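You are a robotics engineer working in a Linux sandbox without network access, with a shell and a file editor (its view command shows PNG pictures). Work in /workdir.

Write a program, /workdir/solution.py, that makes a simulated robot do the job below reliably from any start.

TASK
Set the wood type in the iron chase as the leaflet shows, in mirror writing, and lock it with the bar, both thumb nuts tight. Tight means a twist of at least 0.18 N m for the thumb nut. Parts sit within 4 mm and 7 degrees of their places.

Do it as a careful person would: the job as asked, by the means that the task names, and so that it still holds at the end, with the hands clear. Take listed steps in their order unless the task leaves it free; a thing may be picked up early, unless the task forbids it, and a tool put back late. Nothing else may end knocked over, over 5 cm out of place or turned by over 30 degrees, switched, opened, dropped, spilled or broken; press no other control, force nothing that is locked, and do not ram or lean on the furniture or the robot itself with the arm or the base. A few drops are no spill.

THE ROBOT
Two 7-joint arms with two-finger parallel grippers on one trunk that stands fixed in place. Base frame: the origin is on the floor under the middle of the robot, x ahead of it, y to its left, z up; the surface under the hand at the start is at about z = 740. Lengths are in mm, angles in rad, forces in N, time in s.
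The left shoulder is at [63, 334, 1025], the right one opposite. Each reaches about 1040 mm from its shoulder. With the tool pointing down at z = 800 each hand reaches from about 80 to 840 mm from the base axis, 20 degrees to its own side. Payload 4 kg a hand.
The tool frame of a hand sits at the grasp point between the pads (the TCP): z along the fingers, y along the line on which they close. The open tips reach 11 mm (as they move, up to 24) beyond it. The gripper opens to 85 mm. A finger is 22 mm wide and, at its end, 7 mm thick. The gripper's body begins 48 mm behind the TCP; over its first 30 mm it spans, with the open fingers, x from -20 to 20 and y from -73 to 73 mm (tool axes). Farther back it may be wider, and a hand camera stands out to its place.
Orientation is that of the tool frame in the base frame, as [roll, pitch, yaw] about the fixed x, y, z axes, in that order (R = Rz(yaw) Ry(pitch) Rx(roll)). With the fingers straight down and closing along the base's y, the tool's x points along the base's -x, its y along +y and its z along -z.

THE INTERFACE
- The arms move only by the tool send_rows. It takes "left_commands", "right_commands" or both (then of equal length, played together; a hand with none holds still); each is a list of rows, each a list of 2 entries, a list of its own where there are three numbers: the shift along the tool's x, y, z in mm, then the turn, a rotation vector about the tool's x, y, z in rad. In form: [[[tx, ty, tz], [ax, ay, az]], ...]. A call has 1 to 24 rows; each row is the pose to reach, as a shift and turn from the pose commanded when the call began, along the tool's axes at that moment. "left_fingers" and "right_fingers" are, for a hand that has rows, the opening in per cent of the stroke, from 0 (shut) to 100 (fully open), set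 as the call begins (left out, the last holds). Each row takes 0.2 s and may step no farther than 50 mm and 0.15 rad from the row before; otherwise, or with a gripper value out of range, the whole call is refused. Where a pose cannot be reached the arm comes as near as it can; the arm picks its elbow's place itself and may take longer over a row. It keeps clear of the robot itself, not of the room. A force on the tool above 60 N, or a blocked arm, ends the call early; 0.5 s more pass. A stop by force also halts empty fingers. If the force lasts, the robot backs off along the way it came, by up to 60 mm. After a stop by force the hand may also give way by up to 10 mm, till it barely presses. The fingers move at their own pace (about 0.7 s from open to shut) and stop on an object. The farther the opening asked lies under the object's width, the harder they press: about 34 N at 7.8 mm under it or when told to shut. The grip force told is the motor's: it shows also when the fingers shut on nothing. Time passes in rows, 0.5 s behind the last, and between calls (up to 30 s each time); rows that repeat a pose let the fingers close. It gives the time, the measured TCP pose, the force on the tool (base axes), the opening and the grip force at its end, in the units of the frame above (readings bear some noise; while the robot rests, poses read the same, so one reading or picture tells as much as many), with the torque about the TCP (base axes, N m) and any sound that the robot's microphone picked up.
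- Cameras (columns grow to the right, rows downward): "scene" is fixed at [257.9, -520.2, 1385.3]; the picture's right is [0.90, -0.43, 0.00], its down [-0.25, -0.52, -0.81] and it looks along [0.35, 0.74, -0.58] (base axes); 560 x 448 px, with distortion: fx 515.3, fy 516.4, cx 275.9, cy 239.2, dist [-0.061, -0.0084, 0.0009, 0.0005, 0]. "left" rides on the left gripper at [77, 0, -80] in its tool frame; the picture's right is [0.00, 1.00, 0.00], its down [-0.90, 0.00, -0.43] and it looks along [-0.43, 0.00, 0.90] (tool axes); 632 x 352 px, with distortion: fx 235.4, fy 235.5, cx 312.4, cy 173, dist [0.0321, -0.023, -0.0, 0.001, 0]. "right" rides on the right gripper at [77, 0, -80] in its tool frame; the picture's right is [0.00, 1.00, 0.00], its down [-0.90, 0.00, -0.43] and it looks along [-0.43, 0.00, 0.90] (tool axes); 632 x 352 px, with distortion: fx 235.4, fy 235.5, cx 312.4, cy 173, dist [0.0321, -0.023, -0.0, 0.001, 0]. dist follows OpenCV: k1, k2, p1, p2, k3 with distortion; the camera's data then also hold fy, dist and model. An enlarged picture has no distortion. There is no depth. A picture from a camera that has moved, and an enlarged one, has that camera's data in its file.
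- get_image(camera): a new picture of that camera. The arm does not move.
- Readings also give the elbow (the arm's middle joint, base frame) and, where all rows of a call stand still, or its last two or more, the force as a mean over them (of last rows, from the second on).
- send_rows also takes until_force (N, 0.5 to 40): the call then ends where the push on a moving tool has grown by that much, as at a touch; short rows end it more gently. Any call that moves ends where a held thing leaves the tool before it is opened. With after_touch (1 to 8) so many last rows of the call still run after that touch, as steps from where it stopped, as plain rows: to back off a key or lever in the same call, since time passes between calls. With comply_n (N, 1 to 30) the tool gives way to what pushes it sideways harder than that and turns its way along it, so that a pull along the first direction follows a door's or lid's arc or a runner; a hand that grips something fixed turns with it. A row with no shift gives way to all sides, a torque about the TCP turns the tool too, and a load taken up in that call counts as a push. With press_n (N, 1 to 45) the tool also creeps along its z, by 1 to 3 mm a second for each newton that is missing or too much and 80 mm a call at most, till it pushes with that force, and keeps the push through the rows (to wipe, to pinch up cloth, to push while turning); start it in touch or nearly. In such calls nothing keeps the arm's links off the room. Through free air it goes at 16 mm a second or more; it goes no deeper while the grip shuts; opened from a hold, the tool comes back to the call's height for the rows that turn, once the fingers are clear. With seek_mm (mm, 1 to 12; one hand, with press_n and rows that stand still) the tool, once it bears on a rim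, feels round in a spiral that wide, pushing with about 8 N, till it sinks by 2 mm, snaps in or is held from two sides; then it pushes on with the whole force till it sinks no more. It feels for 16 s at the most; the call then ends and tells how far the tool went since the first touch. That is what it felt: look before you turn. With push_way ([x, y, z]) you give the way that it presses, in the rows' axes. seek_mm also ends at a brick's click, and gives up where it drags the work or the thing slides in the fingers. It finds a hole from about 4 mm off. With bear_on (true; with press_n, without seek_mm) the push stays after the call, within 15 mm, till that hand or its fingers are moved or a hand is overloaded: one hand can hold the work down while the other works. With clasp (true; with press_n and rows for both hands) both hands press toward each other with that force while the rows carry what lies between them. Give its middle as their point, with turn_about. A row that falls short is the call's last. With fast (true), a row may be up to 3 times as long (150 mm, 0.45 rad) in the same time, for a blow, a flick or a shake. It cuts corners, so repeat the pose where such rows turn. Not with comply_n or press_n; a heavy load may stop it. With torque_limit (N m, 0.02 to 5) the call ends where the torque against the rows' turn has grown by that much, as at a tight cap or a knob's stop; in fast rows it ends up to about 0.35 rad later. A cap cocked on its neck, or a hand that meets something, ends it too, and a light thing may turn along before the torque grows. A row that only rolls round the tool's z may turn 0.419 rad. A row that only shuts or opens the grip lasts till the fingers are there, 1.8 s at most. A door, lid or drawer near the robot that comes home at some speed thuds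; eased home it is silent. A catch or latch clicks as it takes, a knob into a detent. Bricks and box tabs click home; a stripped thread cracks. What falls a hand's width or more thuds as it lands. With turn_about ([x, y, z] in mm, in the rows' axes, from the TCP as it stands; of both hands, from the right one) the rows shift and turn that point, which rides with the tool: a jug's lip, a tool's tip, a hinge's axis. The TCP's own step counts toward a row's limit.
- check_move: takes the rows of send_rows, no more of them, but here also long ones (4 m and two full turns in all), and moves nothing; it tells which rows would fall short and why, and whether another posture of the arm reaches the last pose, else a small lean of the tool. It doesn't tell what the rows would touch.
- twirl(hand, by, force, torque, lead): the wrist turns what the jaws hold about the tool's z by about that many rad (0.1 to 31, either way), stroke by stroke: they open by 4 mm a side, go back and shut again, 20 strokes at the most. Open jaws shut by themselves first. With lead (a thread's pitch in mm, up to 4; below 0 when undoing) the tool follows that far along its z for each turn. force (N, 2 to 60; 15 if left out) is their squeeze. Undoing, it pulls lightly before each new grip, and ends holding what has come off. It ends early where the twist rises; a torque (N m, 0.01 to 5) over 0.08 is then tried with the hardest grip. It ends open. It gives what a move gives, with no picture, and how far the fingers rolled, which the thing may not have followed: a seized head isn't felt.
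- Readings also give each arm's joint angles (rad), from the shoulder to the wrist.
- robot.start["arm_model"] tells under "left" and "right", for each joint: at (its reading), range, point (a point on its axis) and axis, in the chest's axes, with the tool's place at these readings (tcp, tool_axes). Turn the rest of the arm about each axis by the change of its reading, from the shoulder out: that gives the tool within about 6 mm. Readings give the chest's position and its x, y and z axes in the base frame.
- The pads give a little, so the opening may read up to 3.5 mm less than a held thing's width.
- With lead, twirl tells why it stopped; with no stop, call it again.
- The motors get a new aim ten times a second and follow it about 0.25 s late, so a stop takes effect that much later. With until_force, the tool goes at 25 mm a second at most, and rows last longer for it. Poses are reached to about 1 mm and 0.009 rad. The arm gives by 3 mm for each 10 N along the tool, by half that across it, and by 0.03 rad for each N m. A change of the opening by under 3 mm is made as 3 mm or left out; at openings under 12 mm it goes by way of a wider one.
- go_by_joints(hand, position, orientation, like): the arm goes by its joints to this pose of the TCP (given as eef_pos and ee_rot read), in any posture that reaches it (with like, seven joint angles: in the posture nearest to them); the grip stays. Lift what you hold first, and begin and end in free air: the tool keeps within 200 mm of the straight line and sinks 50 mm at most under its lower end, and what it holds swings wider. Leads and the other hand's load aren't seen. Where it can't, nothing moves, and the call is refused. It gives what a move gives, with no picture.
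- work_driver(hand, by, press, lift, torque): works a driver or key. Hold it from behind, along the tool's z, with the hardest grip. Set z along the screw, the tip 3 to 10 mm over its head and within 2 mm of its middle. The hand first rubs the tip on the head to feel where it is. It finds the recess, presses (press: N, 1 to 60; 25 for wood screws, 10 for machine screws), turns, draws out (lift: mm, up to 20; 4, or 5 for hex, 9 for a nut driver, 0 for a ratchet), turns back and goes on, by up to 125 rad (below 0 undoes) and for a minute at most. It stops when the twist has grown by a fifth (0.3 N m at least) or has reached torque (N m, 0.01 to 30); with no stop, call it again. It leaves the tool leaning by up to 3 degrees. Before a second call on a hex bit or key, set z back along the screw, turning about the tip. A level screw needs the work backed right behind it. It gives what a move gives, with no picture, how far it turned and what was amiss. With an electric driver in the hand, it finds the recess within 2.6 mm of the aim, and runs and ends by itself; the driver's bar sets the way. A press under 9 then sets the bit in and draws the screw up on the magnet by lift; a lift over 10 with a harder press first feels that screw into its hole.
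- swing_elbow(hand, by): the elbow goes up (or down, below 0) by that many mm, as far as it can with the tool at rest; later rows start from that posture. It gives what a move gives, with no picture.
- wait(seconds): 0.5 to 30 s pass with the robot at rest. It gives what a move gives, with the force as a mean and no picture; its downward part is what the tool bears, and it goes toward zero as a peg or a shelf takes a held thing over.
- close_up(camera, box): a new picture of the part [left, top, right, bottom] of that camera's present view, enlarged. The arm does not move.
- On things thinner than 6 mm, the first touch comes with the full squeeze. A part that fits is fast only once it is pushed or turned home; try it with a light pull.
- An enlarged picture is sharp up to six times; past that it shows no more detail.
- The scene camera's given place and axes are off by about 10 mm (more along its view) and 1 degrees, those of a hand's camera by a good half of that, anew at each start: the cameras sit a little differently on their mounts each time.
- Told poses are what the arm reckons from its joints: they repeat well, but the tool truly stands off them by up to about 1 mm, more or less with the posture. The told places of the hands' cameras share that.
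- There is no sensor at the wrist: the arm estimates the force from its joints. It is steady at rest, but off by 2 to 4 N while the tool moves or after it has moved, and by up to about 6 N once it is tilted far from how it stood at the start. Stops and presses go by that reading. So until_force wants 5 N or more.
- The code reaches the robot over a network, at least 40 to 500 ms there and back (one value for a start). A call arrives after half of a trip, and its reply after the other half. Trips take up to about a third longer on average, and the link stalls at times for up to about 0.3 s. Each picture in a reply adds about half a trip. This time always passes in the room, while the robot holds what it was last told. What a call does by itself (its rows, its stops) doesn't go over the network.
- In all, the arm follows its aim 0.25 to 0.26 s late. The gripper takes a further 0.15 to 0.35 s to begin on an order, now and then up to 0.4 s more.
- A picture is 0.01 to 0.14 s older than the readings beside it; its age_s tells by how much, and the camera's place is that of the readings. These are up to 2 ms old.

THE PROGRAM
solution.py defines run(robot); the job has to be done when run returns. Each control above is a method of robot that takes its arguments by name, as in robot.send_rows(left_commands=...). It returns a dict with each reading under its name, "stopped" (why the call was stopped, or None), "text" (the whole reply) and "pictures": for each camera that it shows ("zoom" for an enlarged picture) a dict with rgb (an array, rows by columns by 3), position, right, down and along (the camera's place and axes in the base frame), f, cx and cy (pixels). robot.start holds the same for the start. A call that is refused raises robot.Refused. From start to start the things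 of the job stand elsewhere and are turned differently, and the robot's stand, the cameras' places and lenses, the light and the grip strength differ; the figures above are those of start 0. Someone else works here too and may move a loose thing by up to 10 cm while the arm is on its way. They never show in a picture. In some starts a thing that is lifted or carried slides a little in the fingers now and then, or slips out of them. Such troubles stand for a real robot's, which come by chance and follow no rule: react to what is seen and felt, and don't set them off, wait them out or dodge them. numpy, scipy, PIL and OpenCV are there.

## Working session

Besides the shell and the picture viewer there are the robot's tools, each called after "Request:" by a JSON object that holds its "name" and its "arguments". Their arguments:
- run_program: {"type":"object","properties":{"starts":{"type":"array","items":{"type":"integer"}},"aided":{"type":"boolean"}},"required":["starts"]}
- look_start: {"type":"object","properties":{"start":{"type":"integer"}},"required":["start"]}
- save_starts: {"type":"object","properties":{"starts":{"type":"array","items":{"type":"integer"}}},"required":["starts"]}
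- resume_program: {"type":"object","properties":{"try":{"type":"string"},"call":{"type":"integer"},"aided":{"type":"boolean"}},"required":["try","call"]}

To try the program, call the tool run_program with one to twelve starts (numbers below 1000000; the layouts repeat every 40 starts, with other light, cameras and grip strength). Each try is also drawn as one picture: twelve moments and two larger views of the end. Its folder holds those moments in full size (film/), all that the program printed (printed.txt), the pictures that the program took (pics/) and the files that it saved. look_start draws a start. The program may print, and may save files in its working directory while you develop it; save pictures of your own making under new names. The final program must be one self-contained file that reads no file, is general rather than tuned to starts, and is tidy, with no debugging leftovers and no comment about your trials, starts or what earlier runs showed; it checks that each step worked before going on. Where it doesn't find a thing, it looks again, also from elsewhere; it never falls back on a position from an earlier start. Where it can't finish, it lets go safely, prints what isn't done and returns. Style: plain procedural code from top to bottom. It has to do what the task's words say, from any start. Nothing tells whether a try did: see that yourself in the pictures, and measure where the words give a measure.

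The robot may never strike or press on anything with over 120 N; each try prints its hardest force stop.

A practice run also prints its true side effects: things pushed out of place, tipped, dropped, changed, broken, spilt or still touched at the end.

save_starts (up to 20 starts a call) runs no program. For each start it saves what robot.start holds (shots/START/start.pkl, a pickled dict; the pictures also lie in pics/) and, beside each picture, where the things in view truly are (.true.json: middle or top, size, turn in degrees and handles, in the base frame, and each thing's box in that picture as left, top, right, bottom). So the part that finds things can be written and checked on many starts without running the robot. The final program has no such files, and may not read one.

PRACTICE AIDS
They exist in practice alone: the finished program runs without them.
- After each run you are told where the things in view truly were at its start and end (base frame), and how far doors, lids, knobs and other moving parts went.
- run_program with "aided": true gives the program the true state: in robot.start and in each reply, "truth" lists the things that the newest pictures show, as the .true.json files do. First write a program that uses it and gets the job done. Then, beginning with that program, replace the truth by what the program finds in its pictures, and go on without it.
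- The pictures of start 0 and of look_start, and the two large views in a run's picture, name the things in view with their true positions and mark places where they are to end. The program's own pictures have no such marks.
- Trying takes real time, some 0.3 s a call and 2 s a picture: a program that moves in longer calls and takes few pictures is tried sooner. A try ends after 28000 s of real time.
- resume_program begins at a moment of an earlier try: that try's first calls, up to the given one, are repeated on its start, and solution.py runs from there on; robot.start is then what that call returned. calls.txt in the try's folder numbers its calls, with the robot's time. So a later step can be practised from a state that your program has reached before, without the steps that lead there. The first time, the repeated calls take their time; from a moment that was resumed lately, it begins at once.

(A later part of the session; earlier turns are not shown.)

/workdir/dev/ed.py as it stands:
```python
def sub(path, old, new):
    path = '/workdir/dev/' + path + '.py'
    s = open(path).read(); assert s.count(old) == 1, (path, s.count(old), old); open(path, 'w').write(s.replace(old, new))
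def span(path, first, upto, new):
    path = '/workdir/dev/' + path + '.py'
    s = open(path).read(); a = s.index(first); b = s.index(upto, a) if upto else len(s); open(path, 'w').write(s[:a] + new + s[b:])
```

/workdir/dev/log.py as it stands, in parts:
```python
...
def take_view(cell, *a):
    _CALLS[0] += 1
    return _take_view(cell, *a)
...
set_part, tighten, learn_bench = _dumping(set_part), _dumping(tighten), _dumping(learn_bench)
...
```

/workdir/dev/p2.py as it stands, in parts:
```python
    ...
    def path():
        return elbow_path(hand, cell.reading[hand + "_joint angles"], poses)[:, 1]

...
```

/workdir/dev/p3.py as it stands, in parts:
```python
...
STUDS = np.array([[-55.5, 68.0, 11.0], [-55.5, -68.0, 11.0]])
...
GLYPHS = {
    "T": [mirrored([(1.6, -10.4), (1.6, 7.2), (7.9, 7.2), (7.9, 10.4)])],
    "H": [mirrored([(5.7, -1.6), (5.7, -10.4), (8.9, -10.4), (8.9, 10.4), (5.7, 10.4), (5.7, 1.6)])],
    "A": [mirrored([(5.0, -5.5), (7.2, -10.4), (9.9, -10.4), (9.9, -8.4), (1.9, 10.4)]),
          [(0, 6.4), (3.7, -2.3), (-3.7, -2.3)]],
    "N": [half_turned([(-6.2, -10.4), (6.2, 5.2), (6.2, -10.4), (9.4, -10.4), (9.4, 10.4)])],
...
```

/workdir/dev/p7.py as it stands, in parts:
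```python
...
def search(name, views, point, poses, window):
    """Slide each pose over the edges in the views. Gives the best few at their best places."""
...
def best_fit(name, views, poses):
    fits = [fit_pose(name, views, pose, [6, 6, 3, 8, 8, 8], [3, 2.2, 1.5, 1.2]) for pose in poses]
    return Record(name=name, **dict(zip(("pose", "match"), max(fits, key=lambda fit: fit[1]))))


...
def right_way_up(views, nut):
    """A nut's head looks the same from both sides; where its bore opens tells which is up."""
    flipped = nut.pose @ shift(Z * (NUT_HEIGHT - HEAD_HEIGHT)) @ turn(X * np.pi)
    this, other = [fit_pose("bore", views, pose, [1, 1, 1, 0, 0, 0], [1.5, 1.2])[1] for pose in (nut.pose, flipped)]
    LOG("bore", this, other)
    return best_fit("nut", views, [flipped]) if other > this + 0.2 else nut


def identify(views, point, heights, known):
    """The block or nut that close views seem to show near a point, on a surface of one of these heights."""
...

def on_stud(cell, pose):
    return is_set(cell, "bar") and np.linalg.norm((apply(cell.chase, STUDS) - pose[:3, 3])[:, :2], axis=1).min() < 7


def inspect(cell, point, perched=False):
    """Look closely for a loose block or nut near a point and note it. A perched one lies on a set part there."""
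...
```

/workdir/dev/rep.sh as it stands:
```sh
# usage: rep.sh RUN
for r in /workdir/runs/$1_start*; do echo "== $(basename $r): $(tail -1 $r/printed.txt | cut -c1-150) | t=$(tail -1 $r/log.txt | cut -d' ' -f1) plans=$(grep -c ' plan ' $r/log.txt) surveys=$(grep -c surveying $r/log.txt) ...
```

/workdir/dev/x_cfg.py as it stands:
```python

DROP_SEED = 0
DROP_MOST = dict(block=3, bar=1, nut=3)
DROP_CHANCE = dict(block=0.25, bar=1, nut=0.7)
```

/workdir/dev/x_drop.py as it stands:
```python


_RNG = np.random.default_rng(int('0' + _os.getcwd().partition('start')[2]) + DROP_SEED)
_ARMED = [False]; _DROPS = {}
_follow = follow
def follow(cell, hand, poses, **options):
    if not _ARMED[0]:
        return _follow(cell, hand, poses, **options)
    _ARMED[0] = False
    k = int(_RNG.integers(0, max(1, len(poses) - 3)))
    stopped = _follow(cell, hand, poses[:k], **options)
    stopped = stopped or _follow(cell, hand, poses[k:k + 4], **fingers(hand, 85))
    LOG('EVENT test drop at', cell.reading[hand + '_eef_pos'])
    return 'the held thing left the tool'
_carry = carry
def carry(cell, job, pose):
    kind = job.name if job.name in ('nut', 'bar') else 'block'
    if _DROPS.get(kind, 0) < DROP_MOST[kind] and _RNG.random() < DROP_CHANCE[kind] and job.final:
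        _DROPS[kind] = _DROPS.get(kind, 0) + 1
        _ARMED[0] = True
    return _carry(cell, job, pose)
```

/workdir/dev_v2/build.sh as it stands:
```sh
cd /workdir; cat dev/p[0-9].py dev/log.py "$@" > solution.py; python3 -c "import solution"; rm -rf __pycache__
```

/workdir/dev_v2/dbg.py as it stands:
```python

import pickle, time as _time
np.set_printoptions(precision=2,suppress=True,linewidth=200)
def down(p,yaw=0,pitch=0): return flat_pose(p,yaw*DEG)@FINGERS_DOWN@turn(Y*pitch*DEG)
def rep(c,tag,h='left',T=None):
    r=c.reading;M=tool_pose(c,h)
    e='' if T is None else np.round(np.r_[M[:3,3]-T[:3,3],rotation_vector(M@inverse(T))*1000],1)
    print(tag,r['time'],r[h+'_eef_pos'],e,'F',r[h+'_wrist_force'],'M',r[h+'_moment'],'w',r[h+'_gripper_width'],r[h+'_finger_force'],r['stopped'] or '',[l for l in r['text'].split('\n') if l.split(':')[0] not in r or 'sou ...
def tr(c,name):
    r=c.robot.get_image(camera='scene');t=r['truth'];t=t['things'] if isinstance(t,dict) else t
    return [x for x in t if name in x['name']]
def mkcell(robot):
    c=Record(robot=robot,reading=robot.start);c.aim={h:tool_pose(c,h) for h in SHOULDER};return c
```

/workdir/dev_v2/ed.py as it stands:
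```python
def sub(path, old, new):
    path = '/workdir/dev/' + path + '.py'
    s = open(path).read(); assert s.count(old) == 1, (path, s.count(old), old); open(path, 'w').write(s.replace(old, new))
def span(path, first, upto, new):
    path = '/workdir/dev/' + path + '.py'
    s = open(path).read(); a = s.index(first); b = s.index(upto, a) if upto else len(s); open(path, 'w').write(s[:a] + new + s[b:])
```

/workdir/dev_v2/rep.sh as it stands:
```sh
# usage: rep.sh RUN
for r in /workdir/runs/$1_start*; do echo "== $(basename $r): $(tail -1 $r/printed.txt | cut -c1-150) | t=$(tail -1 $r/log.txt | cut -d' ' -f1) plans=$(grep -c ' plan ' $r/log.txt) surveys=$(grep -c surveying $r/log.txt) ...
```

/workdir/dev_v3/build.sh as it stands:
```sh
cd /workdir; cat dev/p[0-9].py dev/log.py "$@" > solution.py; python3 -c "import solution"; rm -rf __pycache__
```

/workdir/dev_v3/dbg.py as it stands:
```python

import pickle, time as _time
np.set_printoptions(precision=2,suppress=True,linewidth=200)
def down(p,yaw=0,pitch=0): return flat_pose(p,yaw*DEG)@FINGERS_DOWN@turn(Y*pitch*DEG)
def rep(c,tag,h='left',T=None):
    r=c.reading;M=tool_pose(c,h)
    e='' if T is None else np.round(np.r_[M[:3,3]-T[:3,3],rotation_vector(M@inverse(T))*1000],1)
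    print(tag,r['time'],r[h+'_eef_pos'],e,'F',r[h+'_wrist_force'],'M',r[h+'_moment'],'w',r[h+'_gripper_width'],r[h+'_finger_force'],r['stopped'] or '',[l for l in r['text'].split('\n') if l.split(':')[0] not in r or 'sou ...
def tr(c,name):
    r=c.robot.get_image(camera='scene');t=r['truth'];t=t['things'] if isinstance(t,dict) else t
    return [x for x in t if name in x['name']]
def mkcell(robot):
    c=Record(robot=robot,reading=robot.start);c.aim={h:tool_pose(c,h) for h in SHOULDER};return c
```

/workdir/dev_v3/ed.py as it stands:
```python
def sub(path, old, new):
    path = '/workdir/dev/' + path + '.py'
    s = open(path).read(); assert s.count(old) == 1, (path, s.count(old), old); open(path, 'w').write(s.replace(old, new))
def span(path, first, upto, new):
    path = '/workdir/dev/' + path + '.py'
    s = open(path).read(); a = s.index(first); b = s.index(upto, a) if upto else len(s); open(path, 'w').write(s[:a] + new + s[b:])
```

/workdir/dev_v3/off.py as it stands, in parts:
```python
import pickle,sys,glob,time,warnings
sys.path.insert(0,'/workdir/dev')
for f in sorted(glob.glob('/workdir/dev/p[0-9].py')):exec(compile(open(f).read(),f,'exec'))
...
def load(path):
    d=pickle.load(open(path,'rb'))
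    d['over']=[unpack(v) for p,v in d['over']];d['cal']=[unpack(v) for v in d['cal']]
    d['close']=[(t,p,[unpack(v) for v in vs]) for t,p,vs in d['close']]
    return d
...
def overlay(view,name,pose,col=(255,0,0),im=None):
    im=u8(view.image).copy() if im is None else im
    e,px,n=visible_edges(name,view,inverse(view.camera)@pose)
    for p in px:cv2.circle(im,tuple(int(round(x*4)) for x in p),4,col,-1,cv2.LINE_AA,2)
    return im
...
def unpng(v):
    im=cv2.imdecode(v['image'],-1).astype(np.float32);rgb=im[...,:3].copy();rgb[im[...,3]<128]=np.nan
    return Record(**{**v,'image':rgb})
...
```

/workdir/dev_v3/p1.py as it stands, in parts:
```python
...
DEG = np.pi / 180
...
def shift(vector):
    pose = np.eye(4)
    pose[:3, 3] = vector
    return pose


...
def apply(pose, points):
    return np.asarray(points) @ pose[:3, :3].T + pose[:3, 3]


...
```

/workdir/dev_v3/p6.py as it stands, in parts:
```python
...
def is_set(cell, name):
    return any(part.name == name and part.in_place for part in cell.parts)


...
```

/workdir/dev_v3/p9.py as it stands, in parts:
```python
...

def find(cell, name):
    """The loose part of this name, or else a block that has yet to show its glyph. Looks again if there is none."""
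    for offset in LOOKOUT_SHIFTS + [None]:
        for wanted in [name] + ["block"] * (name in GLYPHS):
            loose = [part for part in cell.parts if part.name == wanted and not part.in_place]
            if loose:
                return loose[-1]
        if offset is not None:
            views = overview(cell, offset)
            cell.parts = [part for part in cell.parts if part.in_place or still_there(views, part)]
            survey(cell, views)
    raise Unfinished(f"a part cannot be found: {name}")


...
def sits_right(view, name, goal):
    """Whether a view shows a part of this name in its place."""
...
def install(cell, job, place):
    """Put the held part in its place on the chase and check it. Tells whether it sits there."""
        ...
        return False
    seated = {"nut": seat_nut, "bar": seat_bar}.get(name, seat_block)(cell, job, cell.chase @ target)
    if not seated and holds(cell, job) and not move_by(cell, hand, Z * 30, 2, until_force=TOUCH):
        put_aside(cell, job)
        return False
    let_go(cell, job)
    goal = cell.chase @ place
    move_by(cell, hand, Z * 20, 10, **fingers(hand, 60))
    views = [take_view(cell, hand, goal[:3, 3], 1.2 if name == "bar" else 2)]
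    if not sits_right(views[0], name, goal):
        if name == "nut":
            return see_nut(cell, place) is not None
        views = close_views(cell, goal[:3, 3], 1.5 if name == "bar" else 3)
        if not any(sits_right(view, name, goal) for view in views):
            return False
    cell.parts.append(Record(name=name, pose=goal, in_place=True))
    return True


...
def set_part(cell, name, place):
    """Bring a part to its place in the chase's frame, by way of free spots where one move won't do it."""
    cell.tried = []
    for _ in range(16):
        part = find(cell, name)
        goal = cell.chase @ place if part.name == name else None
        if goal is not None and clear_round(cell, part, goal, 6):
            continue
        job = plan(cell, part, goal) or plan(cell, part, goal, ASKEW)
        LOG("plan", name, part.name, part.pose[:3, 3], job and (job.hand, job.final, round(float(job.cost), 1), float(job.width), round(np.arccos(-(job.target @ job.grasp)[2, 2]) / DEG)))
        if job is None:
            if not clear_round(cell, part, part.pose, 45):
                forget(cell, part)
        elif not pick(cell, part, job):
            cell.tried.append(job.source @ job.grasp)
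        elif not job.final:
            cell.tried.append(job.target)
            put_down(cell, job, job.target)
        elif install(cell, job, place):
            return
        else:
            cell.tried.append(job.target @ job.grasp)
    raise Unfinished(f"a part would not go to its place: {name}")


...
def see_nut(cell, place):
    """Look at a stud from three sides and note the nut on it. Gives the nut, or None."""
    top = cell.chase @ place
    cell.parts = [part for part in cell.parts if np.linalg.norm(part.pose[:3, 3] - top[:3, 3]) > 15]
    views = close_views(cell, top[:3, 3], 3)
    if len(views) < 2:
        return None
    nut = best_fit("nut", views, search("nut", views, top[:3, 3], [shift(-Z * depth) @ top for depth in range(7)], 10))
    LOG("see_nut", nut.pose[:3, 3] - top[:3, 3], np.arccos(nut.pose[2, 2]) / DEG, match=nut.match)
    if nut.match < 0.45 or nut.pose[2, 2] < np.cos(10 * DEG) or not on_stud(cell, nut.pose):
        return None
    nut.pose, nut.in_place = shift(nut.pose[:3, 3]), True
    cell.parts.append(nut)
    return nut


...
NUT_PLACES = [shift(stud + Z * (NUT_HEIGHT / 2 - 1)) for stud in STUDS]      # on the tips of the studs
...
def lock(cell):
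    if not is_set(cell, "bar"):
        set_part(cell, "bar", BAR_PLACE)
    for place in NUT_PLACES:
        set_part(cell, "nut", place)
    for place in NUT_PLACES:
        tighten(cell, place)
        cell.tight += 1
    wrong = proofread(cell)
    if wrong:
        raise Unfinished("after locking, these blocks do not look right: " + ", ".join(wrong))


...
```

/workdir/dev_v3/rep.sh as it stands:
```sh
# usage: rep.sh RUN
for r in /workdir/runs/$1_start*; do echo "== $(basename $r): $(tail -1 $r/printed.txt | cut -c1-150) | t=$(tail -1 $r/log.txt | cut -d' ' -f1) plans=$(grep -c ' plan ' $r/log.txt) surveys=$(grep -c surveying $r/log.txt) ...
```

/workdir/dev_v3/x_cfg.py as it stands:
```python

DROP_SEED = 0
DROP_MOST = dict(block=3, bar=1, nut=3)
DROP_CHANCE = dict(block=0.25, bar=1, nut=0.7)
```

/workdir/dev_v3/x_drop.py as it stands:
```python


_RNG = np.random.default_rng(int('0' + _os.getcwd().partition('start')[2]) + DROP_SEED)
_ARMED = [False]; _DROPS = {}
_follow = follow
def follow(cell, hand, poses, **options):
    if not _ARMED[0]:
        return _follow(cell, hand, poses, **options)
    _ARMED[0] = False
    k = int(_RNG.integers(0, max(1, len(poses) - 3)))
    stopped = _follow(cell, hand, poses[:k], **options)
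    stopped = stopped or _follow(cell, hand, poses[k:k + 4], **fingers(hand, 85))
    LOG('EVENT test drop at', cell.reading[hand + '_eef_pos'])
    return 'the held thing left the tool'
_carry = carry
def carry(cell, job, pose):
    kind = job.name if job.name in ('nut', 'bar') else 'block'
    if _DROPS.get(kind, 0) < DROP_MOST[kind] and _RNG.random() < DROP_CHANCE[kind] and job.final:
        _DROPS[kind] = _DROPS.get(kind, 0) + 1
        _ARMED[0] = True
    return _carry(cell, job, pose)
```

```bash
cd /workdir; export OMP_NUM_THREADS=1; python3 - <<'E'
import sys; sys.path.insert(0,'/workdir/dev')
from ed import *
sub('p7','''def on_stud(cell, pose):
    return is_set(cell, "bar") and np.linalg.norm((apply(cell.chase, STUDS) - pose[:3, 3])[:, :2], axis=1).min() < 7
''','''def on_stud(cell, pose):
    """Whether a nut in this pose stands upright on a stud, over the bar."""
    off = np.linalg.norm((apply(cell.chase, STUDS) - pose[:3, 3])[:, :2], axis=1).min()
    return is_set(cell, "bar") and off < 7 and pose[2, 2] > np.cos(10 * DEG)
''')
sub('p9','''    views = [take_view(cell, hand, goal[:3, 3], 1.2 if name == "bar" else 2)]
    if not sits_right(views[0], name, goal):
        if name == "nut":
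            return see_nut(cell, place) is not None
        views''','''    if not sits_right(take_view(cell, hand, goal[:3, 3], 1.2 if name == "bar" else 2), name, goal):
        views''')
sub('p9','''        elif install(cell, job, place):
''','''        elif install(cell, job, place) or name == "nut" and see_nut(cell, place):
''')
sub('p9','''    nut = best_fit("nut", views, search("nut", views, top[:3, 3], [shift(-Z * depth) @ top for depth in range(7)], 10))
''','''    poses = search("nut", views, top[:3, 3], [shift(-Z * depth) @ top for depth in range(7)], 10)
    nut = right_way_up(views, best_fit("nut", views, poses))
''')
sub('p9','''    if nut.match < 0.45 or nut.pose[2, 2] < np.cos(10 * DEG) or not on_stud(cell, nut.pose):''','''    if nut.match < 0.45 or not on_stud(cell, nut.pose):''')
sub('p9','''    for place in NUT_PLACES:
        set_part(cell, "nut", place)
''','''    for place in NUT_PLACES:     # a nut that has gone missing may have fallen on its stud
        if loose(cell, "nut") or not see_nut(cell, place):
            set_part(cell, "nut", place)
''')
sub('p9','''def find(cell, name):''','''def loose(cell, name):
    return [part for part in cell.parts if part.name == name and not part.in_place]


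def find(cell, name):''')
sub('p9','''        for wanted in [name] + ["block"] * (name in GLYPHS):
            loose = [part for part in cell.parts if part.name == wanted and not part.in_place]
            if loose:
                return loose[-1]
''','''        found = loose(cell, name) or name in GLYPHS and loose(cell, "block")
        if found:
            return found[-1]
''')
E
cat > /tmp/o12.py <<'E'
exec(open('/workdir/dev/off.py').read())
def LOG(*a,**k):print('  ',*a,k)
for f in sorted(glob.glob('/workdir/runs/03[45]_start*/id*.pkl')):
    st,vs,point=pickle.load(open(f,'rb'));cell=Record(**st)
    if not is_set(cell,'bar'):continue
    for place in NUT_PLACES:
        if np.linalg.norm(((cell.chase@place)[:3,3]-point)[:2])<30:
            vs=[unpng(v) for v in vs];close_views=lambda *a:vs
            print(f[-24:]);see_nut(cell,place)
E
python3 /tmp/o12.py
```

```text
s/035_start49/id0836.pkl
   bore 0.8804261498676699 0.3620523285952132 {}
   see_nut [-0.65  0.49  1.23] 0.09840057170881901 {'match': 0.7860149046327294}
s/035_start49/id0842.pkl
   bore 0.4243737240952008 0.200211783800124 {}
   see_nut [-2.46  0.46 -1.4 ] 6.57113081191751 {'match': 0.18057310759281817}
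s/035_start49/id0954.pkl
   bore 0.8248955077088458 0.38600222080746205 {}
   see_nut [0.07 0.53 0.39] 0.20046619173057245 {'match': 0.7833444364673176}
s/035_start49/id0960.pkl
   bore 0.8338672442927977 0.3030409368771128 {}
   see_nut [-0.31  0.53  0.69] 0.9847926739356507 {'match': 0.672771244825094}
s/035_start49/id1072.pkl
   bore 0.920928598294958 0.3502355825504269 {}
   see_nut [-0.17  0.58  1.03] 0.3128455360163654 {'match': 0.8044437748094}
s/035_start49/id1078.pkl
   bore 0.73592354148487 0.39635121968276293 {}
   see_nut [-0.4  -0.2   0.89] 0.4599181148120582 {'match': 0.6286271523771283}
s/035_start49/id1176.pkl
   bore 0.9015259647360949 0.37903124904313773 {}
   see_nut [-0.08  0.34  1.13] 0.15656088190168208 {'match': 0.7981945324780158}
s/035_start49/id1182.pkl
   bore 0.8508703321787229 0.3295691847269175 {}
   see_nut [-0.01  0.32  1.03] 1.2841078618086954 {'match': 0.7123051415014962}
```

```bash
cd /workdir; sh dev/build.sh dev/x_cfg.py dev/x_drop.py
```

```text
(no output)
```

Request:
{"name": "run_program", "arguments": {"starts": [40,46,47,49,54,56,57,58]}}

```text
start 40: the program ran to its end; ended at 1639 s after 774 calls; force stops 0; side effects: none; picture: runs/036_start40/film.png
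truly, at the start (base frame, mm): iron chase middle [633.0, 72.0, 763.0], turned -90.0 degrees; letter t block middle [430.0, 110.0, 752.0], turned 60.0 degrees; letter h block middle [591.0, -76.0, 761.0], turned -85.0 degrees; letter a block middle [523.0, 356.0, 752.0], turned 87.0 degrees; letter n block middle [588.0, 190.0, 761.0], turned 111.0 degrees; letter k block middle [742.0, 109.0, 761.0], turned -8.0 degrees; red leaf block middle [490.0, 223.0, 761.0], turned 112.0 degrees; letter y block middle [477.0, -70.0, 761.0], turned 42.0 degrees; letter o block middle [594.0, 249.0, 761.0], turned -170.0 degrees; letter u block middle [676.0, 373.0, 752.0], turned 27.0 degrees; green leaf block middle [409.0, 43.0, 752.0], turned -41.0 degrees; locking bar middle [505.0, 73.0, 763.0], turned 0.0 degrees; thumb nut middle [763.0, 50.0, 757.0], turned -36.0 degrees; thumb nut middle [635.0, -89.0, 757.0], turned -97.0 degrees; blue project board middle [623.0, 72.0, 744.0], turned -90.0 degrees; yellow leaf blotter middle [527.0, -263.0, 763.0], turned -90.0 degrees
truly, at the end (base frame, mm): iron chase middle [633.0, 71.0, 763.0], turned -90.0 degrees; letter t block middle [656.0, 13.0, 769.0], turned -90.0 degrees; letter h block middle [656.0, 34.0, 769.0], turned -90.0 degrees; letter a block middle [657.0, 57.0, 769.0], turned -90.0 degrees; letter n block middle [657.0, 80.0, 769.0], turned 90.0 degrees; letter k block middle [656.0, 102.0, 769.0], turned -90.0 degrees; red leaf block middle [609.0, 15.0, 769.0], turned -90.0 degrees; letter y block middle [608.0, 38.0, 769.0], turned -90.0 degrees; letter o block middle [608.0, 59.0, 769.0], turned 90.0 degrees; letter u block middle [608.0, 79.0, 769.0], turned -90.0 degrees; green leaf block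 middle [608.0, 101.0, 769.0], turned -90.0 degrees; locking bar middle [632.0, 126.0, 772.0], turned 89.0 degrees; thumb nut middle [565.0, 127.0, 780.0], turned -172.0 degrees; thumb nut middle [701.0, 126.0, 780.0], turned 97.0 degrees; wing nut middle [530.0, -392.0, 758.0], turned 0.0 degrees; yellow leaf blotter middle [527.0, -263.0, 763.0], turned -90.0 degrees
The type is set and locked, both thumb nuts tight.

start 46: the program ran to its end; ended at 2064 s after 1163 calls; force stops 0; side effects: none; picture: runs/036_start46/film.png
truly, at the start (base frame, mm): iron chase middle [635.0, 60.0, 763.0], turned -90.0 degrees; letter t block middle [725.0, 174.0, 761.0], turned 16.0 degrees; letter h block middle [640.0, -110.0, 761.0], turned -111.0 degrees; letter a block middle [520.0, 140.0, 761.0], turned -107.0 degrees; letter n block middle [750.0, -139.0, 761.0], turned 177.0 degrees; letter k block middle [665.0, 366.0, 752.0], turned -165.0 degrees; red leaf block middle [535.0, 367.0, 752.0], turned 78.0 degrees; letter y block middle [503.0, -135.0, 761.0], turned 58.0 degrees; letter o block middle [418.0, 27.0, 752.0], turned -151.0 degrees; letter u block middle [555.0, 296.0, 756.0], turned -158.0 degrees; green leaf block middle [486.0, -31.0, 761.0], turned 110.0 degrees; locking bar middle [800.0, 179.0, 752.0], turned 179.0 degrees; thumb nut middle [466.0, 102.0, 749.0], turned -174.0 degrees; thumb nut middle [451.0, 152.0, 748.0], turned 4.0 degrees; blue project board middle [625.0, 60.0, 744.0], turned -90.0 degrees; yellow leaf blotter middle [527.0, -263.0, 763.0], turned -90.0 degrees
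truly, at the end (base frame, mm): iron chase middle [634.0, 59.0, 763.0], turned -90.0 degrees; letter t block middle [658.0, 1.0, 769.0], turned -90.0 degrees; letter h block middle [658.0, 22.0, 769.0], turned 90.0 degrees; letter a block middle [658.0, 45.0, 769.0], turned -90.0 degrees; letter n block middle [658.0, 68.0, 769.0], turned 90.0 degrees; letter k block middle [658.0, 91.0, 769.0], turned -90.0 degrees; red leaf block middle [610.0, 2.0, 769.0], turned -90.0 degrees; letter y block middle [611.0, 25.0, 769.0], turned -90.0 degrees; letter o block middle [611.0, 46.0, 769.0], turned 90.0 degrees; letter u block middle [611.0, 67.0, 769.0], turned -90.0 degrees; green leaf block middle [611.0, 89.0, 769.0], turned -90.0 degrees; locking bar middle [635.0, 113.0, 772.0], turned 90.0 degrees; thumb nut middle [566.0, 114.0, 780.0], turned -89.0 degrees; thumb nut middle [702.0, 114.0, 780.0], turned -41.0 degrees; wing nut middle [530.0, -392.0, 758.0], turned 0.0 degrees; yellow leaf blotter middle [527.0, -263.0, 763.0], turned -90.0 degrees
The type is set and locked, both thumb nuts tight.

start 47: the program ran to its end; ended at 1547 s after 774 calls; force stops 0; side effects: none; picture: runs/036_start47/film.png
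truly, at the start (base frame, mm): iron chase middle [635.0, 60.0, 763.0], turned -90.0 degrees; letter t block middle [516.0, 269.0, 761.0], turned -13.0 degrees; letter h block middle [416.0, 87.0, 752.0], turned 146.0 degrees; letter a block middle [443.0, -57.0, 752.0], turned -37.0 degrees; letter n block middle [493.0, -62.0, 761.0], turned 117.0 degrees; letter k block middle [736.0, 196.0, 761.0], turned -23.0 degrees; red leaf block middle [619.0, 318.0, 752.0], turned 117.0 degrees; letter y block middle [785.0, -50.0, 757.0], turned 62.0 degrees; letter o block middle [585.0, 228.0, 761.0], turned -59.0 degrees; letter u block middle [434.0, 222.0, 752.0], turned -40.0 degrees; green leaf block middle [768.0, 84.0, 761.0], turned -70.0 degrees; locking bar middle [507.0, 60.0, 763.0], turned 0.0 degrees; thumb nut middle [405.0, 143.0, 748.0], turned -98.0 degrees; thumb nut middle [355.0, -22.0, 748.0], turned -160.0 degrees; yellow leaf blotter middle [527.0, -263.0, 763.0], turned -90.0 degrees; press lid middle [625.0, -263.0, 767.0], turned -90.0 degrees
truly, at the end (base frame, mm): iron chase middle [635.0, 59.0, 763.0], turned -90.0 degrees; letter t block middle [659.0, 1.0, 769.0], turned -90.0 degrees; letter h block middle [659.0, 22.0, 769.0], turned 90.0 degrees; letter a block middle [659.0, 45.0, 769.0], turned -90.0 degrees; letter n block middle [659.0, 68.0, 769.0], turned -90.0 degrees; letter k block middle [659.0, 91.0, 769.0], turned -90.0 degrees; red leaf block middle [611.0, 2.0, 769.0], turned -90.0 degrees; letter y block middle [611.0, 25.0, 769.0], turned -90.0 degrees; letter o block middle [611.0, 46.0, 769.0], turned 90.0 degrees; letter u block middle [611.0, 67.0, 769.0], turned -90.0 degrees; green leaf block middle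 [611.0, 89.0, 769.0], turned -90.0 degrees; locking bar middle [636.0, 114.0, 772.0], turned -90.0 degrees; thumb nut middle [567.0, 114.0, 780.0], turned -8.0 degrees; thumb nut middle [703.0, 114.0, 780.0], turned 175.0 degrees; wing nut middle [530.0, -392.0, 758.0], turned 0.0 degrees; yellow leaf blotter middle [527.0, -263.0, 763.0], turned -90.0 degrees
The type is set and locked, both thumb nuts tight.

start 49: the program ran to its end; ended at 2125 s after 1057 calls; force stops 0; side effects: none; picture: runs/036_start49/film.png
truly, at the start (base frame, mm): iron chase middle [635.0, 60.0, 763.0], turned -90.0 degrees; letter t block middle [623.0, 221.0, 761.0], turned -41.0 degrees; letter h block middle [437.0, -141.0, 752.0], turned -110.0 degrees; letter a block middle [789.0, 241.0, 756.0], turned 87.0 degrees; letter n block middle [751.0, -51.0, 761.0], turned -63.0 degrees; letter k block middle [759.0, 39.0, 761.0], turned 128.0 degrees; red leaf block middle [747.0, 112.0, 761.0], turned 84.0 degrees; letter y block middle [589.0, -137.0, 761.0], turned 129.0 degrees; letter o block middle [649.0, -72.0, 761.0], turned 33.0 degrees; letter u block middle [575.0, 350.0, 752.0], turned 152.0 degrees; green leaf block middle [803.0, 153.0, 752.0], turned 35.0 degrees; locking bar middle [455.0, -32.0, 760.0], turned -54.0 degrees; thumb nut middle [635.0, 346.0, 748.0], turned 131.0 degrees; thumb nut middle [422.0, 156.0, 748.0], turned 35.0 degrees; yellow leaf blotter middle [527.0, -263.0, 763.0], turned -90.0 degrees; press lid middle [625.0, -263.0, 767.0], turned -90.0 degrees
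truly, at the end (base frame, mm): iron chase middle [636.0, 61.0, 763.0], turned -90.0 degrees; letter t block middle [660.0, 3.0, 769.0], turned -90.0 degrees; letter h block middle [660.0, 24.0, 769.0], turned -90.0 degrees; letter a block middle [660.0, 47.0, 769.0], turned -90.0 degrees; letter n block middle [660.0, 71.0, 769.0], turned -90.0 degrees; letter k block middle [660.0, 93.0, 769.0], turned -90.0 degrees; red leaf block middle [612.0, 5.0, 769.0], turned -90.0 degrees; letter y block middle [612.0, 28.0, 769.0], turned -90.0 degrees; letter o block middle [612.0, 49.0, 769.0], turned -90.0 degrees; letter u block middle [612.0, 70.0, 769.0], turned -90.0 degrees; green leaf block middle [612.0, 92.0, 769.0], turned -90.0 degrees; locking bar middle [636.0, 116.0, 772.0], turned 90.0 degrees; thumb nut middle [568.0, 117.0, 780.0], turned -116.0 degrees; thumb nut middle [704.0, 117.0, 780.0], turned -4.0 degrees; wing nut middle [530.0, -392.0, 758.0], turned 0.0 degrees; yellow leaf blotter middle [527.0, -263.0, 763.0], turned -90.0 degrees
The type is set and locked, both thumb nuts tight.

start 54: the program ran to its end; ended at 2054 s after 1110 calls; force stops 0; side effects: none; picture: runs/036_start54/film.png
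truly, at the start (base frame, mm): iron chase middle [635.0, 160.0, 763.0], turned -90.0 degrees; letter t block middle [368.0, 291.0, 752.0], turned -13.0 degrees; letter h block middle [442.0, 329.0, 752.0], turned -11.0 degrees; letter a block middle [413.0, 134.0, 752.0], turned 139.0 degrees; letter n block middle [463.0, 9.0, 757.0], turned -50.0 degrees; letter k block middle [748.0, 150.0, 761.0], turned -149.0 degrees; red leaf block middle [688.0, 438.0, 752.0], turned -122.0 degrees; letter y block middle [414.0, 53.0, 752.0], turned -91.0 degrees; letter o block middle [639.0, 30.0, 761.0], turned 13.0 degrees; letter u block middle [624.0, 394.0, 756.0], turned 21.0 degrees; green leaf block middle [491.0, -37.0, 761.0], turned -161.0 degrees; locking bar middle [507.0, 160.0, 763.0], turned 0.0 degrees; thumb nut middle [753.0, 228.0, 757.0], turned 15.0 degrees; thumb nut middle [617.0, 336.0, 757.0], turned 8.0 degrees; yellow leaf blotter middle [527.0, -163.0, 763.0], turned -90.0 degrees; press lid middle [625.0, -163.0, 767.0], turned -90.0 degrees
truly, at the end (base frame, mm): iron chase middle [635.0, 159.0, 763.0], turned -90.0 degrees; letter t block middle [659.0, 101.0, 769.0], turned -90.0 degrees; letter h block middle [659.0, 122.0, 769.0], turned 90.0 degrees; letter a block middle [659.0, 145.0, 769.0], turned -90.0 degrees; letter n block middle [659.0, 168.0, 769.0], turned 90.0 degrees; letter k block middle [659.0, 191.0, 769.0], turned -90.0 degrees; red leaf block middle [610.0, 102.0, 769.0], turned -90.0 degrees; letter y block middle [611.0, 125.0, 769.0], turned -90.0 degrees; letter o block middle [611.0, 146.0, 769.0], turned 90.0 degrees; letter u block middle [610.0, 167.0, 769.0], turned -90.0 degrees; green leaf block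 middle [611.0, 189.0, 769.0], turned -90.0 degrees; locking bar middle [635.0, 214.0, 772.0], turned 90.0 degrees; thumb nut middle [702.0, 214.0, 780.0], turned 24.0 degrees; thumb nut middle [566.0, 214.0, 780.0], turned -67.0 degrees; steel washer middle [530.0, -349.0, 760.0], turned -90.0 degrees; steel washer middle [530.0, -401.0, 760.0], turned -90.0 degrees
The type is set and locked, both thumb nuts tight.

start 56: the program ran to its end; ended at 1036 s after 568 calls; force stops 0; side effects: none; picture: runs/036_start56/film.png
truly, at the start (base frame, mm): iron chase middle [635.0, 60.0, 763.0], turned -90.0 degrees; letter t block middle [600.0, 213.0, 761.0], turned -142.0 degrees; letter h block middle [509.0, -87.0, 761.0], turned 3.0 degrees; letter a block middle [445.0, 232.0, 753.0], turned 89.0 degrees; letter n block middle [519.0, 70.0, 761.0], turned 171.0 degrees; letter k block middle [749.0, 24.0, 761.0], turned 28.0 degrees; red leaf block middle [506.0, 163.0, 761.0], turned 92.0 degrees; letter y block middle [793.0, 18.0, 752.0], turned -176.0 degrees; letter o block middle [760.0, -27.0, 761.0], turned 121.0 degrees; letter u block middle [751.0, 186.0, 761.0], turned 18.0 degrees; green leaf block middle [593.0, -64.0, 761.0], turned -171.0 degrees; locking bar middle [377.0, 74.0, 754.0], turned 173.0 degrees; thumb nut middle [582.0, 352.0, 748.0], turned 145.0 degrees; thumb nut middle [707.0, 183.0, 757.0], turned 37.0 degrees; steel washer middle [530.0, -501.0, 760.0], turned -90.0 degrees; steel washer middle [530.0, -449.0, 760.0], turned -90.0 degrees
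truly, at the end (base frame, mm): iron chase middle [635.0, 60.0, 763.0], turned -90.0 degrees; letter t block middle [659.0, 2.0, 769.0], turned -90.0 degrees; letter h block middle [659.0, 23.0, 769.0], turned -90.0 degrees; letter a block middle [659.0, 46.0, 769.0], turned -90.0 degrees; letter n block middle [659.0, 70.0, 769.0], turned 90.0 degrees; letter k block middle [659.0, 92.0, 769.0], turned -90.0 degrees; red leaf block middle [611.0, 4.0, 769.0], turned -90.0 degrees; letter y block middle [635.0, 22.0, 785.0], turned -79.0 degrees; letter o block middle [760.0, -27.0, 761.0], turned 121.0 degrees; letter u block middle [751.0, 186.0, 761.0], turned 18.0 degrees; green leaf block middle [593.0, -64.0, 761.0], turned -171.0 degrees; locking bar middle [377.0, 74.0, 754.0], turned 173.0 degrees; thumb nut middle [582.0, 352.0, 748.0], turned 145.0 degrees; thumb nut middle [707.0, 183.0, 757.0], turned 37.0 degrees; wing nut middle [530.0, -392.0, 758.0], turned 0.0 degrees; yellow leaf blotter middle [527.0, -263.0, 763.0], turned -90.0 degrees
Not finished: a part cannot be found: Y. Not set: Y, O, U, green leaf, bar. Nuts tight: 0 of 2.

start 57: the program ran to its end; ended at 2103 s after 1027 calls; force stops 0; side effects: none; picture: runs/036_start57/film.png
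truly, at the start (base frame, mm): iron chase middle [635.0, 60.0, 763.0], turned -90.0 degrees; letter t block middle [554.0, 211.0, 761.0], turned -84.0 degrees; letter h block middle [804.0, -37.0, 751.0], turned -10.0 degrees; letter a block middle [740.0, 318.0, 752.0], turned 162.0 degrees; letter n block middle [445.0, -124.0, 751.0], turned 123.0 degrees; letter k block middle [439.0, 4.0, 752.0], turned -42.0 degrees; red leaf block middle [496.0, 225.0, 761.0], turned 82.0 degrees; letter y block middle [563.0, -126.0, 761.0], turned 32.0 degrees; letter o block middle [610.0, -113.0, 761.0], turned -45.0 degrees; letter u block middle [631.0, 346.0, 752.0], turned 39.0 degrees; green leaf block middle [789.0, 45.0, 756.0], turned -124.0 degrees; locking bar middle [416.0, 140.0, 754.0], turned 89.0 degrees; thumb nut middle [411.0, -111.0, 748.0], turned 123.0 degrees; thumb nut middle [658.0, -131.0, 757.0], turned 107.0 degrees; yellow leaf blotter middle [527.0, -263.0, 763.0], turned -90.0 degrees; press lid middle [625.0, -263.0, 767.0], turned -90.0 degrees
truly, at the end (base frame, mm): iron chase middle [634.0, 59.0, 763.0], turned -90.0 degrees; letter t block middle [658.0, 1.0, 769.0], turned -90.0 degrees; letter h block middle [658.0, 22.0, 769.0], turned 90.0 degrees; letter a block middle [658.0, 45.0, 769.0], turned -90.0 degrees; letter n block middle [658.0, 68.0, 769.0], turned 90.0 degrees; letter k block middle [658.0, 91.0, 769.0], turned -90.0 degrees; red leaf block middle [610.0, 3.0, 769.0], turned -90.0 degrees; letter y block middle [610.0, 25.0, 769.0], turned -90.0 degrees; letter o block middle [610.0, 47.0, 769.0], turned -90.0 degrees; letter u block middle [610.0, 67.0, 769.0], turned -90.0 degrees; green leaf block middle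 [610.0, 90.0, 769.0], turned -90.0 degrees; locking bar middle [633.0, 115.0, 772.0], turned -90.0 degrees; thumb nut middle [702.0, 114.0, 780.0], turned 36.0 degrees; thumb nut middle [566.0, 115.0, 780.0], turned 49.0 degrees; wing nut middle [530.0, -392.0, 758.0], turned 0.0 degrees; yellow leaf blotter middle [527.0, -263.0, 763.0], turned -90.0 degrees
The type is set and locked, both thumb nuts tight.

start 58: the program ran to its end; ended at 2697 s after 1234 calls; force stops 0; side effects: none; picture: runs/036_start58/film.png
truly, at the start (base frame, mm): iron chase middle [635.0, 60.0, 763.0], turned -90.0 degrees; letter t block middle [503.0, 240.0, 761.0], turned -143.0 degrees; letter h block middle [751.0, 111.0, 761.0], turned 1.0 degrees; letter a block middle [756.0, 275.0, 761.0], turned 107.0 degrees; letter n block middle [725.0, -110.0, 761.0], turned -67.0 degrees; letter k block middle [618.0, 349.0, 752.0], turned -71.0 degrees; red leaf block middle [623.0, 242.0, 761.0], turned 180.0 degrees; letter y block middle [554.0, -72.0, 761.0], turned 108.0 degrees; letter o block middle [803.0, 228.0, 753.0], turned 118.0 degrees; letter u block middle [670.0, 368.0, 752.0], turned 157.0 degrees; green leaf block middle [488.0, -5.0, 761.0], turned 78.0 degrees; locking bar middle [503.0, 108.0, 763.0], turned -175.0 degrees; thumb nut middle [762.0, -33.0, 757.0], turned 135.0 degrees; thumb nut middle [754.0, 64.0, 757.0], turned -176.0 degrees; yellow leaf blotter middle [527.0, -263.0, 763.0], turned -90.0 degrees; blue project board middle [625.0, 60.0, 744.0], turned -90.0 degrees
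truly, at the end (base frame, mm): iron chase middle [635.0, 59.0, 763.0], turned -90.0 degrees; letter t block middle [658.0, 1.0, 769.0], turned -90.0 degrees; letter h block middle [659.0, 23.0, 769.0], turned -90.0 degrees; letter a block middle [659.0, 46.0, 769.0], turned -90.0 degrees; letter n block middle [659.0, 69.0, 769.0], turned -90.0 degrees; letter k block middle [659.0, 92.0, 769.0], turned -90.0 degrees; red leaf block middle [611.0, 3.0, 769.0], turned -90.0 degrees; letter y block middle [611.0, 26.0, 769.0], turned -90.0 degrees; letter o block middle [611.0, 47.0, 769.0], turned -90.0 degrees; letter u block middle [611.0, 68.0, 769.0], turned -90.0 degrees; green leaf block middle [611.0, 91.0, 769.0], turned -90.0 degrees; locking bar middle [635.0, 115.0, 772.0], turned 90.0 degrees; thumb nut middle [703.0, 115.0, 780.0], turned 74.0 degrees; thumb nut middle [567.0, 115.0, 780.0], turned 114.0 degrees; wing nut middle [530.0, -392.0, 758.0], turned 0.0 degrees; yellow leaf blotter middle [527.0, -263.0, 763.0], turned -90.0 degrees
The type is set and locked, both thumb nuts tight.
```

```bash
cd /workdir; awk '/set_part Y/{f=1} f' runs/036_start56/log.txt | cut -c1-130 | head -50; sh dev/rep.sh 036 0; for s in 40 46 47 49 54 57 58; do echo == $s; grep -E "EVENT|touched|missed|clear | None  $" runs/036_start$s/log.txt | grep -v "test drop\|lower\|slide\|twirl\|identify" | cut -c1-140 | head -12; done
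```

```text
754 == set_part Y call 377  
754 plan Y Y [792.7   18.77 751.47] ('left', True, 5.3, 26.0, 20)  
760 pick Y left [ 0.16 -0.09  0.08] m0.96 #30
774 EVENT test drop at [610.9, 24.0, 849.2]  
800 surveying 406  
812 bore 0.43 0.13  
812 identify 412 [854. 274. 750.] ('nut', 0.3291354037081133)  
819 bore 0.51 0.15  
819 identify 418 [610.63   3.96 790.7 ] ('nut', 0.3558202064445015)  
826 identify 424 [658.66  91.69 790.7 ] ('block', 0.41871973783984084)  
834 bore 0.51 0.46  
834 identify 430 [658.65  69.69 790.7 ] ('nut', 0.37370116405148124)  
841 identify 436 [658.64  46.19 790.7 ] ('block', 0.3544378993533692)  
849 identify 442 [658.63  23.19 790.7 ] ('block', 0.36772154653261324)  
856 identify 448 [658.62   2.19 790.7 ] ('block', 0.35237379358927734)  
889 surveying 469  
901 bore 0.47 0.20  
901 identify 475 [610.63   3.96 790.7 ] ('nut', 0.33651075968716776)  
910 identify 481 [658.66  91.69 790.7 ] ('block', 0.42101099735128406)  
918 identify 487 [658.65  69.69 790.7 ] ('block', 0.40305387393238623)  
926 identify 493 [658.64  46.19 790.7 ] ('block', 0.40211466836608367)  
933 bore 0.41 0.07  
933 identify 499 [658.63  23.19 790.7 ] ('nut', 0.3017040345874703)  
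941 bore 0.16 0.29  
941 identify 505 [658.62   2.19 790.7 ] ('nut', 0.3529681011720224)  
969 surveying 524  
981 bore 0.51 0.13  
981 identify 530 [854. 274. 750.] ('nut', 0.32871966023550836)  
989 identify 536 [610.63   3.96 790.7 ] ('block', 0.3614171683404314)  
998 identify 542 [658.66  91.69 790.7 ] ('block', 0.43666787824515424)  
1005 bore 0.50 0.46  
1005 identify 548 [658.65  69.69 790.7 ] ('nut', 0.3670070735509177)  
1012 identify 554 [658.64  46.19 790.7 ] ('block', 0.33452646229123584)  
1020 bore 0.52 0.01  
1020 identify 560 [658.63  23.19 790.7 ] ('nut', 0.31556401668340484)  
1028 identify 566 [658.62   2.19 790.7 ] ('block', 0.3748538327900348)  
== 036_start40: The type is set and locked, both thumb nuts tight. | t=1631 plans=19 surveys=6 swings=0 maxelbow= 400.1
== 036_start46: The type is set and locked, both thumb nuts tight. | t=2058 plans=24 surveys=8 swings=2 maxelbow= 417.1
== 036_start47: The type is set and locked, both thumb nuts tight. | t=1539 plans=18 surveys=5 swings=1 maxelbow= 418.1
== 036_start49: The type is set and locked, both thumb nuts tight. | t=2118 plans=28 surveys=7 swings=2 maxelbow= 423.0
== 036_start54: The type is set and locked, both thumb nuts tight. | t=2048 plans=26 surveys=9 swings=0 maxelbow= 459.0
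== 036_start56: Not finished: a part cannot be found: Y. Not set: Y, O, U, green leaf, bar. Nuts tight: 0 of 2. | t=1028 plans=11 surveys=6 swings=0 maxelbow= 405.0
== 036_start57: The type is set and locked, both thumb nuts tight. | t=2094 plans=25 surveys=6 swings=12 maxelbow= 425.1
== 036_start58: The type is set and locked, both thumb nuts tight. | t=2689 plans=33 surveys=7 swings=2 maxelbow= 419.8
== 40
== 46
== 47
== 49
1365 EVENT send_rows None ['heard: thud']  
1507 EVENT send_rows stopped in row 5 (right hand): the held thing left the tool; the commanded pose is now the measured one ['heard: thud']
== 54
614 EVENT send_rows stopped in row 11 (left hand): the held thing left the tool; the commanded pose is now the measured one []  
1194 EVENT send_rows stopped in row 4 (left hand): the held thing left the tool; the commanded pose is now the measured one []  
== 57
1341 pick touched [-3.4, -0.3, -0.2] [ 2.6  -1.13 14.56]  
== 58
1638 EVENT send_rows stopped in row 4 (left hand): the held thing left the tool; the commanded pose is now the measured one []  
```

```bash
cd /workdir; export OMP_NUM_THREADS=1; cat > /tmp/o13.py <<'E'
exec(open('/workdir/dev/off.py').read())
ims=[]
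for n in (418,442):
    st,vs,point=pickle.load(open('/workdir/runs/036_start56/id%04d.pkl'%n,'rb'));cell=Record(**st);vs=[unpng(v) for v in vs]
    p=np.array([635,22,785.]);t=time.time()
    for hs in ([780.7],[767.],[767.,774,780.7]):
        b=identify(vs,p,hs,[]);print(n,hs,b.name,b.match,b.pose[:3,3],np.degrees(np.arccos(b.pose[2,2])),time.time()-t)
    ims.append(np.hstack([overlay(v,b.name,b.pose) for v in vs]))
Image.fromarray(np.vstack(ims)).save('/tmp/o2.png')
E
python3 /tmp/o13.py
```

```text
418 [780.7] nut 0.27501974930619777 [623.68  32.82 795.01] 108.9488138627475 1.5155980587005615
418 [767.0] Y 0.722835777056662 [635.81  22.51 784.82] 56.504601821858216 2.625950813293457
418 [767.0, 774, 780.7] Y 0.722835777056662 [635.81  22.51 784.82] 56.504601821858216 4.464606761932373
442 [780.7] block 0.30913496267424007 [640.87  22.8  798.23] 79.47937049764037 1.4417719841003418
442 [767.0] Y 0.7404503281117042 [635.79  22.59 785.16] 56.70373411821157 2.9341232776641846
442 [767.0, 774, 780.7] Y 0.7404503281117042 [635.79  22.59 785.16] 56.70373411821157 6.207577228546143
```

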